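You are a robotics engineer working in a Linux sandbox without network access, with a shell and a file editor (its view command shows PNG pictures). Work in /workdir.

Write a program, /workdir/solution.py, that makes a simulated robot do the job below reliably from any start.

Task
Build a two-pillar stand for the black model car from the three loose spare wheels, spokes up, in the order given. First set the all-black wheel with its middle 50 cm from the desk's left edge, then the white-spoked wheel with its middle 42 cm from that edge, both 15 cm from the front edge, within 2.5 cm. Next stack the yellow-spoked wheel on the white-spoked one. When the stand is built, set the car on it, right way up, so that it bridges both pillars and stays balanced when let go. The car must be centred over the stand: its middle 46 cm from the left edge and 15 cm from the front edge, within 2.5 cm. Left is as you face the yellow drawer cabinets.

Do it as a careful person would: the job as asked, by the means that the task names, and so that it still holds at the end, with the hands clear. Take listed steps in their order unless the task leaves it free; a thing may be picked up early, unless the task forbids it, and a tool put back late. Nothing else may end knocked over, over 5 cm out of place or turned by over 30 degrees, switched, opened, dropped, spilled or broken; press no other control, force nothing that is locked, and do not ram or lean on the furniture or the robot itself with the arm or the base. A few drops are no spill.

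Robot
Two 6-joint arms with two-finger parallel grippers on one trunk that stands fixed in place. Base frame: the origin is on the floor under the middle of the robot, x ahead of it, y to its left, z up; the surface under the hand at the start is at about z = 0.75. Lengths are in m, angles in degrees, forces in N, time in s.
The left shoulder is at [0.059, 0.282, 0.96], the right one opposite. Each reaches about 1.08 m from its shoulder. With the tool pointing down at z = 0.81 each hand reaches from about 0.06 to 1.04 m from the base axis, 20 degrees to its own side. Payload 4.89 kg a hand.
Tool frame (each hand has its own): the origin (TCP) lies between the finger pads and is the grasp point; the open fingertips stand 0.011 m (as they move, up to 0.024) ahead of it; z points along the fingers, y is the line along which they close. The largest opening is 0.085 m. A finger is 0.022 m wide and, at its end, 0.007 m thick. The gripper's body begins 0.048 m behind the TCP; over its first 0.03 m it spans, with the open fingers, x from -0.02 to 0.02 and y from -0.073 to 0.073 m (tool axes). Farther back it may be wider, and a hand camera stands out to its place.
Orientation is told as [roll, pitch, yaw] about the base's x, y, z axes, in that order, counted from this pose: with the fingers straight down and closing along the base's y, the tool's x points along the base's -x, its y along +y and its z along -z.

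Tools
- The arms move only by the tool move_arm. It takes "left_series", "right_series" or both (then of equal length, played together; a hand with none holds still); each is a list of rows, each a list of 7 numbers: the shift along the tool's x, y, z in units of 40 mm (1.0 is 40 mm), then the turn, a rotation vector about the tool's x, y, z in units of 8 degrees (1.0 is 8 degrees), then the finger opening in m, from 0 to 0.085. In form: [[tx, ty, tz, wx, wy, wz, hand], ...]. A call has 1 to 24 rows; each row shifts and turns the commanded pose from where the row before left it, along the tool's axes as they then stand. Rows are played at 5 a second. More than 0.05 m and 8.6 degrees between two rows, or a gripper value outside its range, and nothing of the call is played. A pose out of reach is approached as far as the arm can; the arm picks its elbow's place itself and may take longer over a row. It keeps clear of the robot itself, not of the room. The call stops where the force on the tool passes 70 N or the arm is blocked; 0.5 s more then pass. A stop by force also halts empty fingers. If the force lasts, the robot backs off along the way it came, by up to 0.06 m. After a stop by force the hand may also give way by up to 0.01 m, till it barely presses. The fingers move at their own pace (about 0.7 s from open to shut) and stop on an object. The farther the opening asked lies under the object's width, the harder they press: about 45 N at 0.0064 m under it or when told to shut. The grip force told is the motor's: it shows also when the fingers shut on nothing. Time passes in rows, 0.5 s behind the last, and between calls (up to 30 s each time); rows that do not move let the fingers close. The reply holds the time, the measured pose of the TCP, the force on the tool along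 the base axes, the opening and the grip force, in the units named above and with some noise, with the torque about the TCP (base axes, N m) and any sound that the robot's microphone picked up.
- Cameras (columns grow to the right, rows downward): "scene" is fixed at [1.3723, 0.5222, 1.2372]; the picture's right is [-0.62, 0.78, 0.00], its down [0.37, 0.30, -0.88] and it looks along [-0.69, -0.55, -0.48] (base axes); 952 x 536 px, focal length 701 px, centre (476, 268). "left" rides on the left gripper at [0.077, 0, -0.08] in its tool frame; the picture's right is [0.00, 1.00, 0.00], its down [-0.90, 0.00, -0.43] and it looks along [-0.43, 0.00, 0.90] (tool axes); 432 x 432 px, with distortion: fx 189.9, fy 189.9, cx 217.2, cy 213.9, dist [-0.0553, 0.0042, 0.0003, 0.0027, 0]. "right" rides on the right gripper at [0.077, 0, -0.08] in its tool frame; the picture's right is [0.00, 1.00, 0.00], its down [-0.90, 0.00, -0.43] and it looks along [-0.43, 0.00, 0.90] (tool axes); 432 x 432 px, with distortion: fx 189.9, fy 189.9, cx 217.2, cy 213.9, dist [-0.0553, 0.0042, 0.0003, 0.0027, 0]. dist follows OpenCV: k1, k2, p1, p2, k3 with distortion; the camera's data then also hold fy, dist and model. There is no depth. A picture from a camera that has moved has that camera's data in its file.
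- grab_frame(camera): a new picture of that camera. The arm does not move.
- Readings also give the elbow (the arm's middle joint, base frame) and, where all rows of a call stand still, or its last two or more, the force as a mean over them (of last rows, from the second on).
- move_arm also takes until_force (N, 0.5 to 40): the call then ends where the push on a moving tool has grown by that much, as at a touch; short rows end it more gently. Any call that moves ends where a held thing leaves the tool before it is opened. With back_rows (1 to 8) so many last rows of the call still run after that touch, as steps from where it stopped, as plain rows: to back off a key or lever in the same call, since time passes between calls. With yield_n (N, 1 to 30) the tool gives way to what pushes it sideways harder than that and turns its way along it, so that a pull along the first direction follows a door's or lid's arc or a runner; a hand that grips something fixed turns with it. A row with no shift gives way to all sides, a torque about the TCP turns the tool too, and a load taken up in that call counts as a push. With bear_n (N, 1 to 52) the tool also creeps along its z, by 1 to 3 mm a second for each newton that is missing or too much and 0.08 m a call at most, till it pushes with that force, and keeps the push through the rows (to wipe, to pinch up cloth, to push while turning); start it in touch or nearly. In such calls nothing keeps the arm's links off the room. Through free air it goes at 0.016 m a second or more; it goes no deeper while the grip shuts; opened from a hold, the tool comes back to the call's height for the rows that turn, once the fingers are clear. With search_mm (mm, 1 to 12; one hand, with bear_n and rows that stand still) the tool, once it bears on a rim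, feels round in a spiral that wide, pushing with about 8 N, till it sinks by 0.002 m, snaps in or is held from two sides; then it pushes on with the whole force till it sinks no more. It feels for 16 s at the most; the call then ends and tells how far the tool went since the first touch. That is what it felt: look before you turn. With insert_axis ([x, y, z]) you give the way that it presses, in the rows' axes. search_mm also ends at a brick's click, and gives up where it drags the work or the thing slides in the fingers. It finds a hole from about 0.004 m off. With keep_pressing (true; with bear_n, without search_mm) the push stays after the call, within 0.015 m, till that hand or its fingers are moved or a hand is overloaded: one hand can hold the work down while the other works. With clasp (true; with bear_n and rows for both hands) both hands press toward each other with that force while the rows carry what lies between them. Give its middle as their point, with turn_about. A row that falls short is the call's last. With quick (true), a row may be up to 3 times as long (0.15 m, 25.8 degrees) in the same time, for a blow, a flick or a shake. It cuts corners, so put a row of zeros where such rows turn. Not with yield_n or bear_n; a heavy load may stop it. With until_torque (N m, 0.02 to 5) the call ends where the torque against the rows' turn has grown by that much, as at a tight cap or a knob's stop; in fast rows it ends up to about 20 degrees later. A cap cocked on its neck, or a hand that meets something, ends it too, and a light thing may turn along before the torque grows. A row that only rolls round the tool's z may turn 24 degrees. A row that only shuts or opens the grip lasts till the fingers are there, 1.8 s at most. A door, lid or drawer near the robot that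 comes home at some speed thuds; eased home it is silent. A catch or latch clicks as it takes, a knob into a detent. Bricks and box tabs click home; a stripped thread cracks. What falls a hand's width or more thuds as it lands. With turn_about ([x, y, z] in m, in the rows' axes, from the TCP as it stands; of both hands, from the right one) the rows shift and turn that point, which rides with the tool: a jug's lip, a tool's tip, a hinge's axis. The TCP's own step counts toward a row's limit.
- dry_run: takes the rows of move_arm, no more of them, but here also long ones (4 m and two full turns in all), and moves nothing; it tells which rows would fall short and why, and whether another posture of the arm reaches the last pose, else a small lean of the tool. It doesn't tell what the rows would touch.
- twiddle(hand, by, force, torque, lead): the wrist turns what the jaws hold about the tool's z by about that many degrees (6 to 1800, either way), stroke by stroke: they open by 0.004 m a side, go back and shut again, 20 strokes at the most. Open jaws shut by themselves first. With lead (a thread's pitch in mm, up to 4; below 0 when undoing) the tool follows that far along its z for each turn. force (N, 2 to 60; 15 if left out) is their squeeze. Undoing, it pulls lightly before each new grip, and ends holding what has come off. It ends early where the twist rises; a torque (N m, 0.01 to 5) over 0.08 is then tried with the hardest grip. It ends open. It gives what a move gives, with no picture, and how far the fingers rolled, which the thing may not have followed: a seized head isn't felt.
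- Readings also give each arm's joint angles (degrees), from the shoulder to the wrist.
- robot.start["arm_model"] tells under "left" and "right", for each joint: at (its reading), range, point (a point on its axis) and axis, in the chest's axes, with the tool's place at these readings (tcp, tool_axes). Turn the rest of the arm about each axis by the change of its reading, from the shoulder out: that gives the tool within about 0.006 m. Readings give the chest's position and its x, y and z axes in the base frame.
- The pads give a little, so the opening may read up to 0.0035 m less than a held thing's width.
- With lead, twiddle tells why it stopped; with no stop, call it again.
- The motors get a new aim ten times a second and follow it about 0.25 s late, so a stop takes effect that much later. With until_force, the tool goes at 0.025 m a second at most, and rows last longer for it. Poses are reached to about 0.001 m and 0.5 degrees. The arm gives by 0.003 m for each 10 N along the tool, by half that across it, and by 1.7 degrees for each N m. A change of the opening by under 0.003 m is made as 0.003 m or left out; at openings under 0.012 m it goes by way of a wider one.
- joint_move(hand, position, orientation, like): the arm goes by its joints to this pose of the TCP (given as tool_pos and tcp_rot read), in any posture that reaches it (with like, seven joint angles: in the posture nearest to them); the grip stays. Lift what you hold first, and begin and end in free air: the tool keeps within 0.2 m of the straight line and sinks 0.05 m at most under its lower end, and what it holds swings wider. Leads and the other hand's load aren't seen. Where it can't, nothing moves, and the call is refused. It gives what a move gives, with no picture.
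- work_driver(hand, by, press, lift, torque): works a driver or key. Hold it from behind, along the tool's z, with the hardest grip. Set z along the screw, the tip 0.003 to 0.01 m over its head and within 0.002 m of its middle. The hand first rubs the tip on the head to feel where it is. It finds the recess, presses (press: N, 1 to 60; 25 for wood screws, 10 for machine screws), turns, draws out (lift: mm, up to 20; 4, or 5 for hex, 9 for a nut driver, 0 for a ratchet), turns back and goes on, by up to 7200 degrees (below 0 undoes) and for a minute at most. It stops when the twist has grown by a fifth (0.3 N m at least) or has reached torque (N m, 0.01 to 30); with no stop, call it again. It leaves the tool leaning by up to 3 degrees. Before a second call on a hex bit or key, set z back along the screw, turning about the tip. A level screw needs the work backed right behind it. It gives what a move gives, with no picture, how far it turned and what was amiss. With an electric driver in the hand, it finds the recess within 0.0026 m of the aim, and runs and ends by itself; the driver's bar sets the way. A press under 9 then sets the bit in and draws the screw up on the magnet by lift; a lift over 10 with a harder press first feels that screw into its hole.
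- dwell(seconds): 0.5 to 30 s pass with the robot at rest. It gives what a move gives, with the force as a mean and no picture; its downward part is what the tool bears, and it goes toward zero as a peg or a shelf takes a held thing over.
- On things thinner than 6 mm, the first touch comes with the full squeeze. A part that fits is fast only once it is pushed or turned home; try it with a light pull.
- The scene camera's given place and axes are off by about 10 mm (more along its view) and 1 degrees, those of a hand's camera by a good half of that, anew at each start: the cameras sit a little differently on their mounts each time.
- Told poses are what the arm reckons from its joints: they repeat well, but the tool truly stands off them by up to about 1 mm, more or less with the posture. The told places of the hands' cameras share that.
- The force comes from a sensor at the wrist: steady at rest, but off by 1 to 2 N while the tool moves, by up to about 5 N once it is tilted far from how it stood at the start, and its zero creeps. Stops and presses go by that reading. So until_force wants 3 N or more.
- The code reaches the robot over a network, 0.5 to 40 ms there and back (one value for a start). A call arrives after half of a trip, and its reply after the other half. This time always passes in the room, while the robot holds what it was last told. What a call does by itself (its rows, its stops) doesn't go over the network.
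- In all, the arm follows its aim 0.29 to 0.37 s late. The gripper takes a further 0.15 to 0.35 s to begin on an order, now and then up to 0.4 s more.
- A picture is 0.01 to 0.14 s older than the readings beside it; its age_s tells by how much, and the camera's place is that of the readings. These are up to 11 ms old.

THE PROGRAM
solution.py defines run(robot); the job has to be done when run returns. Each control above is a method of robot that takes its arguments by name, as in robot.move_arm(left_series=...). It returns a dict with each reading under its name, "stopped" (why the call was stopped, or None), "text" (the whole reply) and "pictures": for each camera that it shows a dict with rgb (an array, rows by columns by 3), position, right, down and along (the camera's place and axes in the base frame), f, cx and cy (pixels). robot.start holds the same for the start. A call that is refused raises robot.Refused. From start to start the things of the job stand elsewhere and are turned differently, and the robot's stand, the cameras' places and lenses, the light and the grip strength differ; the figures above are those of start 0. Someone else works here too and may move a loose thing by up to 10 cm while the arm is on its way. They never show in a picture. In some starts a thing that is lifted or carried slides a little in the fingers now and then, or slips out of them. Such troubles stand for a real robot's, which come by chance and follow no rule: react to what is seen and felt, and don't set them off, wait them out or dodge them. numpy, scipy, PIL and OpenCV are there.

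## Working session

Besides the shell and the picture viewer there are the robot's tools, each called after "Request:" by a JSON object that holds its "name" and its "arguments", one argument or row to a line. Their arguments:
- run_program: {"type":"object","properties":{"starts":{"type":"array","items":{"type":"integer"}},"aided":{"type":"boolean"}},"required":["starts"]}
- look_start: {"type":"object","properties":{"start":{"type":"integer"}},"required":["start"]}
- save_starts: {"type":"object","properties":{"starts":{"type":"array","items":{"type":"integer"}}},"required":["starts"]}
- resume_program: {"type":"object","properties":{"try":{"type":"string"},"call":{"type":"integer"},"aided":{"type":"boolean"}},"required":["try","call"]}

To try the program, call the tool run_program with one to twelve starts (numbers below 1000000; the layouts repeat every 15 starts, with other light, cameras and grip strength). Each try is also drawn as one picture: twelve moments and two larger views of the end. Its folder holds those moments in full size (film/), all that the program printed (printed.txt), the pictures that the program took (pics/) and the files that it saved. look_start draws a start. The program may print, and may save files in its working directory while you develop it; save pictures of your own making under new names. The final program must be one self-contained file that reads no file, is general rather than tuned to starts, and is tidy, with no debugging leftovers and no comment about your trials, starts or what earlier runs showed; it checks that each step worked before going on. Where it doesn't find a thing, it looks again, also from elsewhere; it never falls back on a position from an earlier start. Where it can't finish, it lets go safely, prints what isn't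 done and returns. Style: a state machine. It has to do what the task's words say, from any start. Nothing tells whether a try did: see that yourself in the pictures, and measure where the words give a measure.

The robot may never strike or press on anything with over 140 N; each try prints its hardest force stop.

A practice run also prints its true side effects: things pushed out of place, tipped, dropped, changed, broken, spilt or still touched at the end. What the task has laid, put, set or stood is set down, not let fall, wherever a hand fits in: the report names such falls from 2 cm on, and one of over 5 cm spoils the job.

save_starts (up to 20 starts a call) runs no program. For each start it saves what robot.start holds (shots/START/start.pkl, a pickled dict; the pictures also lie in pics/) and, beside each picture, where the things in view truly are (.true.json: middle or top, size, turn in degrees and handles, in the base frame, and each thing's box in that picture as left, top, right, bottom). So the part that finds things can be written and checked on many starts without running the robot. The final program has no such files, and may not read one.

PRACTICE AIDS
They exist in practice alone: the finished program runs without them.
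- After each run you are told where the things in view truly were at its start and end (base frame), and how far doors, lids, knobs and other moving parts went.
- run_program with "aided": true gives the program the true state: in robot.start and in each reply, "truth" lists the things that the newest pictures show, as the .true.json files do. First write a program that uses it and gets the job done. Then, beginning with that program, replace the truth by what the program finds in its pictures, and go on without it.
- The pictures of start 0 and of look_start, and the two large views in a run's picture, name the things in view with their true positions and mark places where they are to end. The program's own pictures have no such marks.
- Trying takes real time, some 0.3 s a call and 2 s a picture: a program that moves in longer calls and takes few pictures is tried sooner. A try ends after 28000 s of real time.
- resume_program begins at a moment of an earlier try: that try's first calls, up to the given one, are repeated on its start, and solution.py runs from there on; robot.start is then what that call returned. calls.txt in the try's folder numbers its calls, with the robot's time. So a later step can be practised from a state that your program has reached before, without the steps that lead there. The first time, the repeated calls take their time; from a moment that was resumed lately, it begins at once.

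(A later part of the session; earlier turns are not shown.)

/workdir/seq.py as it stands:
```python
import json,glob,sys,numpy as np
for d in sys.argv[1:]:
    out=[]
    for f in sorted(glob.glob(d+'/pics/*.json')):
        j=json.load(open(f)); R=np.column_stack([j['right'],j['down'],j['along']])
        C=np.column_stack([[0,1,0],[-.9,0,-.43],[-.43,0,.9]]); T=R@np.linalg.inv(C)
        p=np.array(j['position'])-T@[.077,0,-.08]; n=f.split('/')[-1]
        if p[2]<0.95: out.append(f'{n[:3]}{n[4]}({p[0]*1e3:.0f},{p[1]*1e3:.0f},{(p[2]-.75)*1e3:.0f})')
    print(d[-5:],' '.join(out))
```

```bash
cd /workdir && md5sum solution.py && grep -nE "^\s*#|  # " solution.py | cut -c1-130 && grep -niE "start [0-9]|trial|debug|earlier run" solution.py
```

```text
096391f05257035d21a937558b9c3052  solution.py
40:# ---------------------------------------------------------------- geometry
118:# ---------------------------------------------------------------- shapes, as convex parts
184:# ---------------------------------------------------------------- pictures
373:# ---------------------------------------------------------------- finding things by their outlines
382:# How freely a fit may shift (m) and turn (radians) a thing along the base axes.
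566:# ---------------------------------------------------------------- what is known of the desk
688:# ---------------------------------------------------------------- planning
800:# ---------------------------------------------------------------- the robot
864:# ---------------------------------------------------------------- the state machine
880:# How often a state may be entered for one thing before the job is given up.
884:# Each hand looks at its side of the desk from several directions: x, y, pitch, yaw.
889:# How all these poses are shifted in x and y in each round of the survey.
902:        self.arm = self.arms['right']  # the hand at work
903:        self.name = None               # the thing being dealt with
904:        self.aside = None              # where it is put for a while, if it isn't going to its goal
905:        self.plan = None               # how it is to be grasped
906:        self.grip = None               # the tool's frame in the thing's frame, while it is held
907:        self.route = []                # the tool poses still to go through with it
908:        self.trouble = None            # why the job was given up
923:    # ---- states
1097:    # ---- helpers of the states
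```

```bash
cd /workdir && python seq.py runs/014_start4011 | cut -c1-260; python seq.py runs/014_start4013 | cut -c200-640
```

```text
t4011 023r(791,-89,155) 025r(792,-89,84) 030r(792,-89,160) 032r(840,-114,155) 034r(841,-115,85) 037r(841,-113,63) 039r(840,-115,25) 043r(769,-45,46) 045r(729,58,45) 047r(719,99,45) 051r(718,98,25) 055r(719,98,160) 059r(866,-84,154) 061r(878,-71,86) 064r(878,-7
(830,-21,24) 063l(804,80,159) 066l(805,72,154) 068l(804,72,85) 071l(805,72,62) 073l(805,72,24) 077l(792,168,44) 079l(718,230,44) 083l(719,230,27) 087l(719,230,159) 091l(851,328,155) 094l(850,328,84) 096l(849,329,62) 098l(849,328,24) 102l(773,271,54) 104l(718,230,58) 107l(718,229,44) 112l(719,229,160) 116r(764,-354,150) 118r(765,-336,82) 120r(764,-336,60) 122r(765,-335,22) 127r(755,-233,41) 130r(745,-117,43) 133r(735,-0,41) 137r(726,116,6
```

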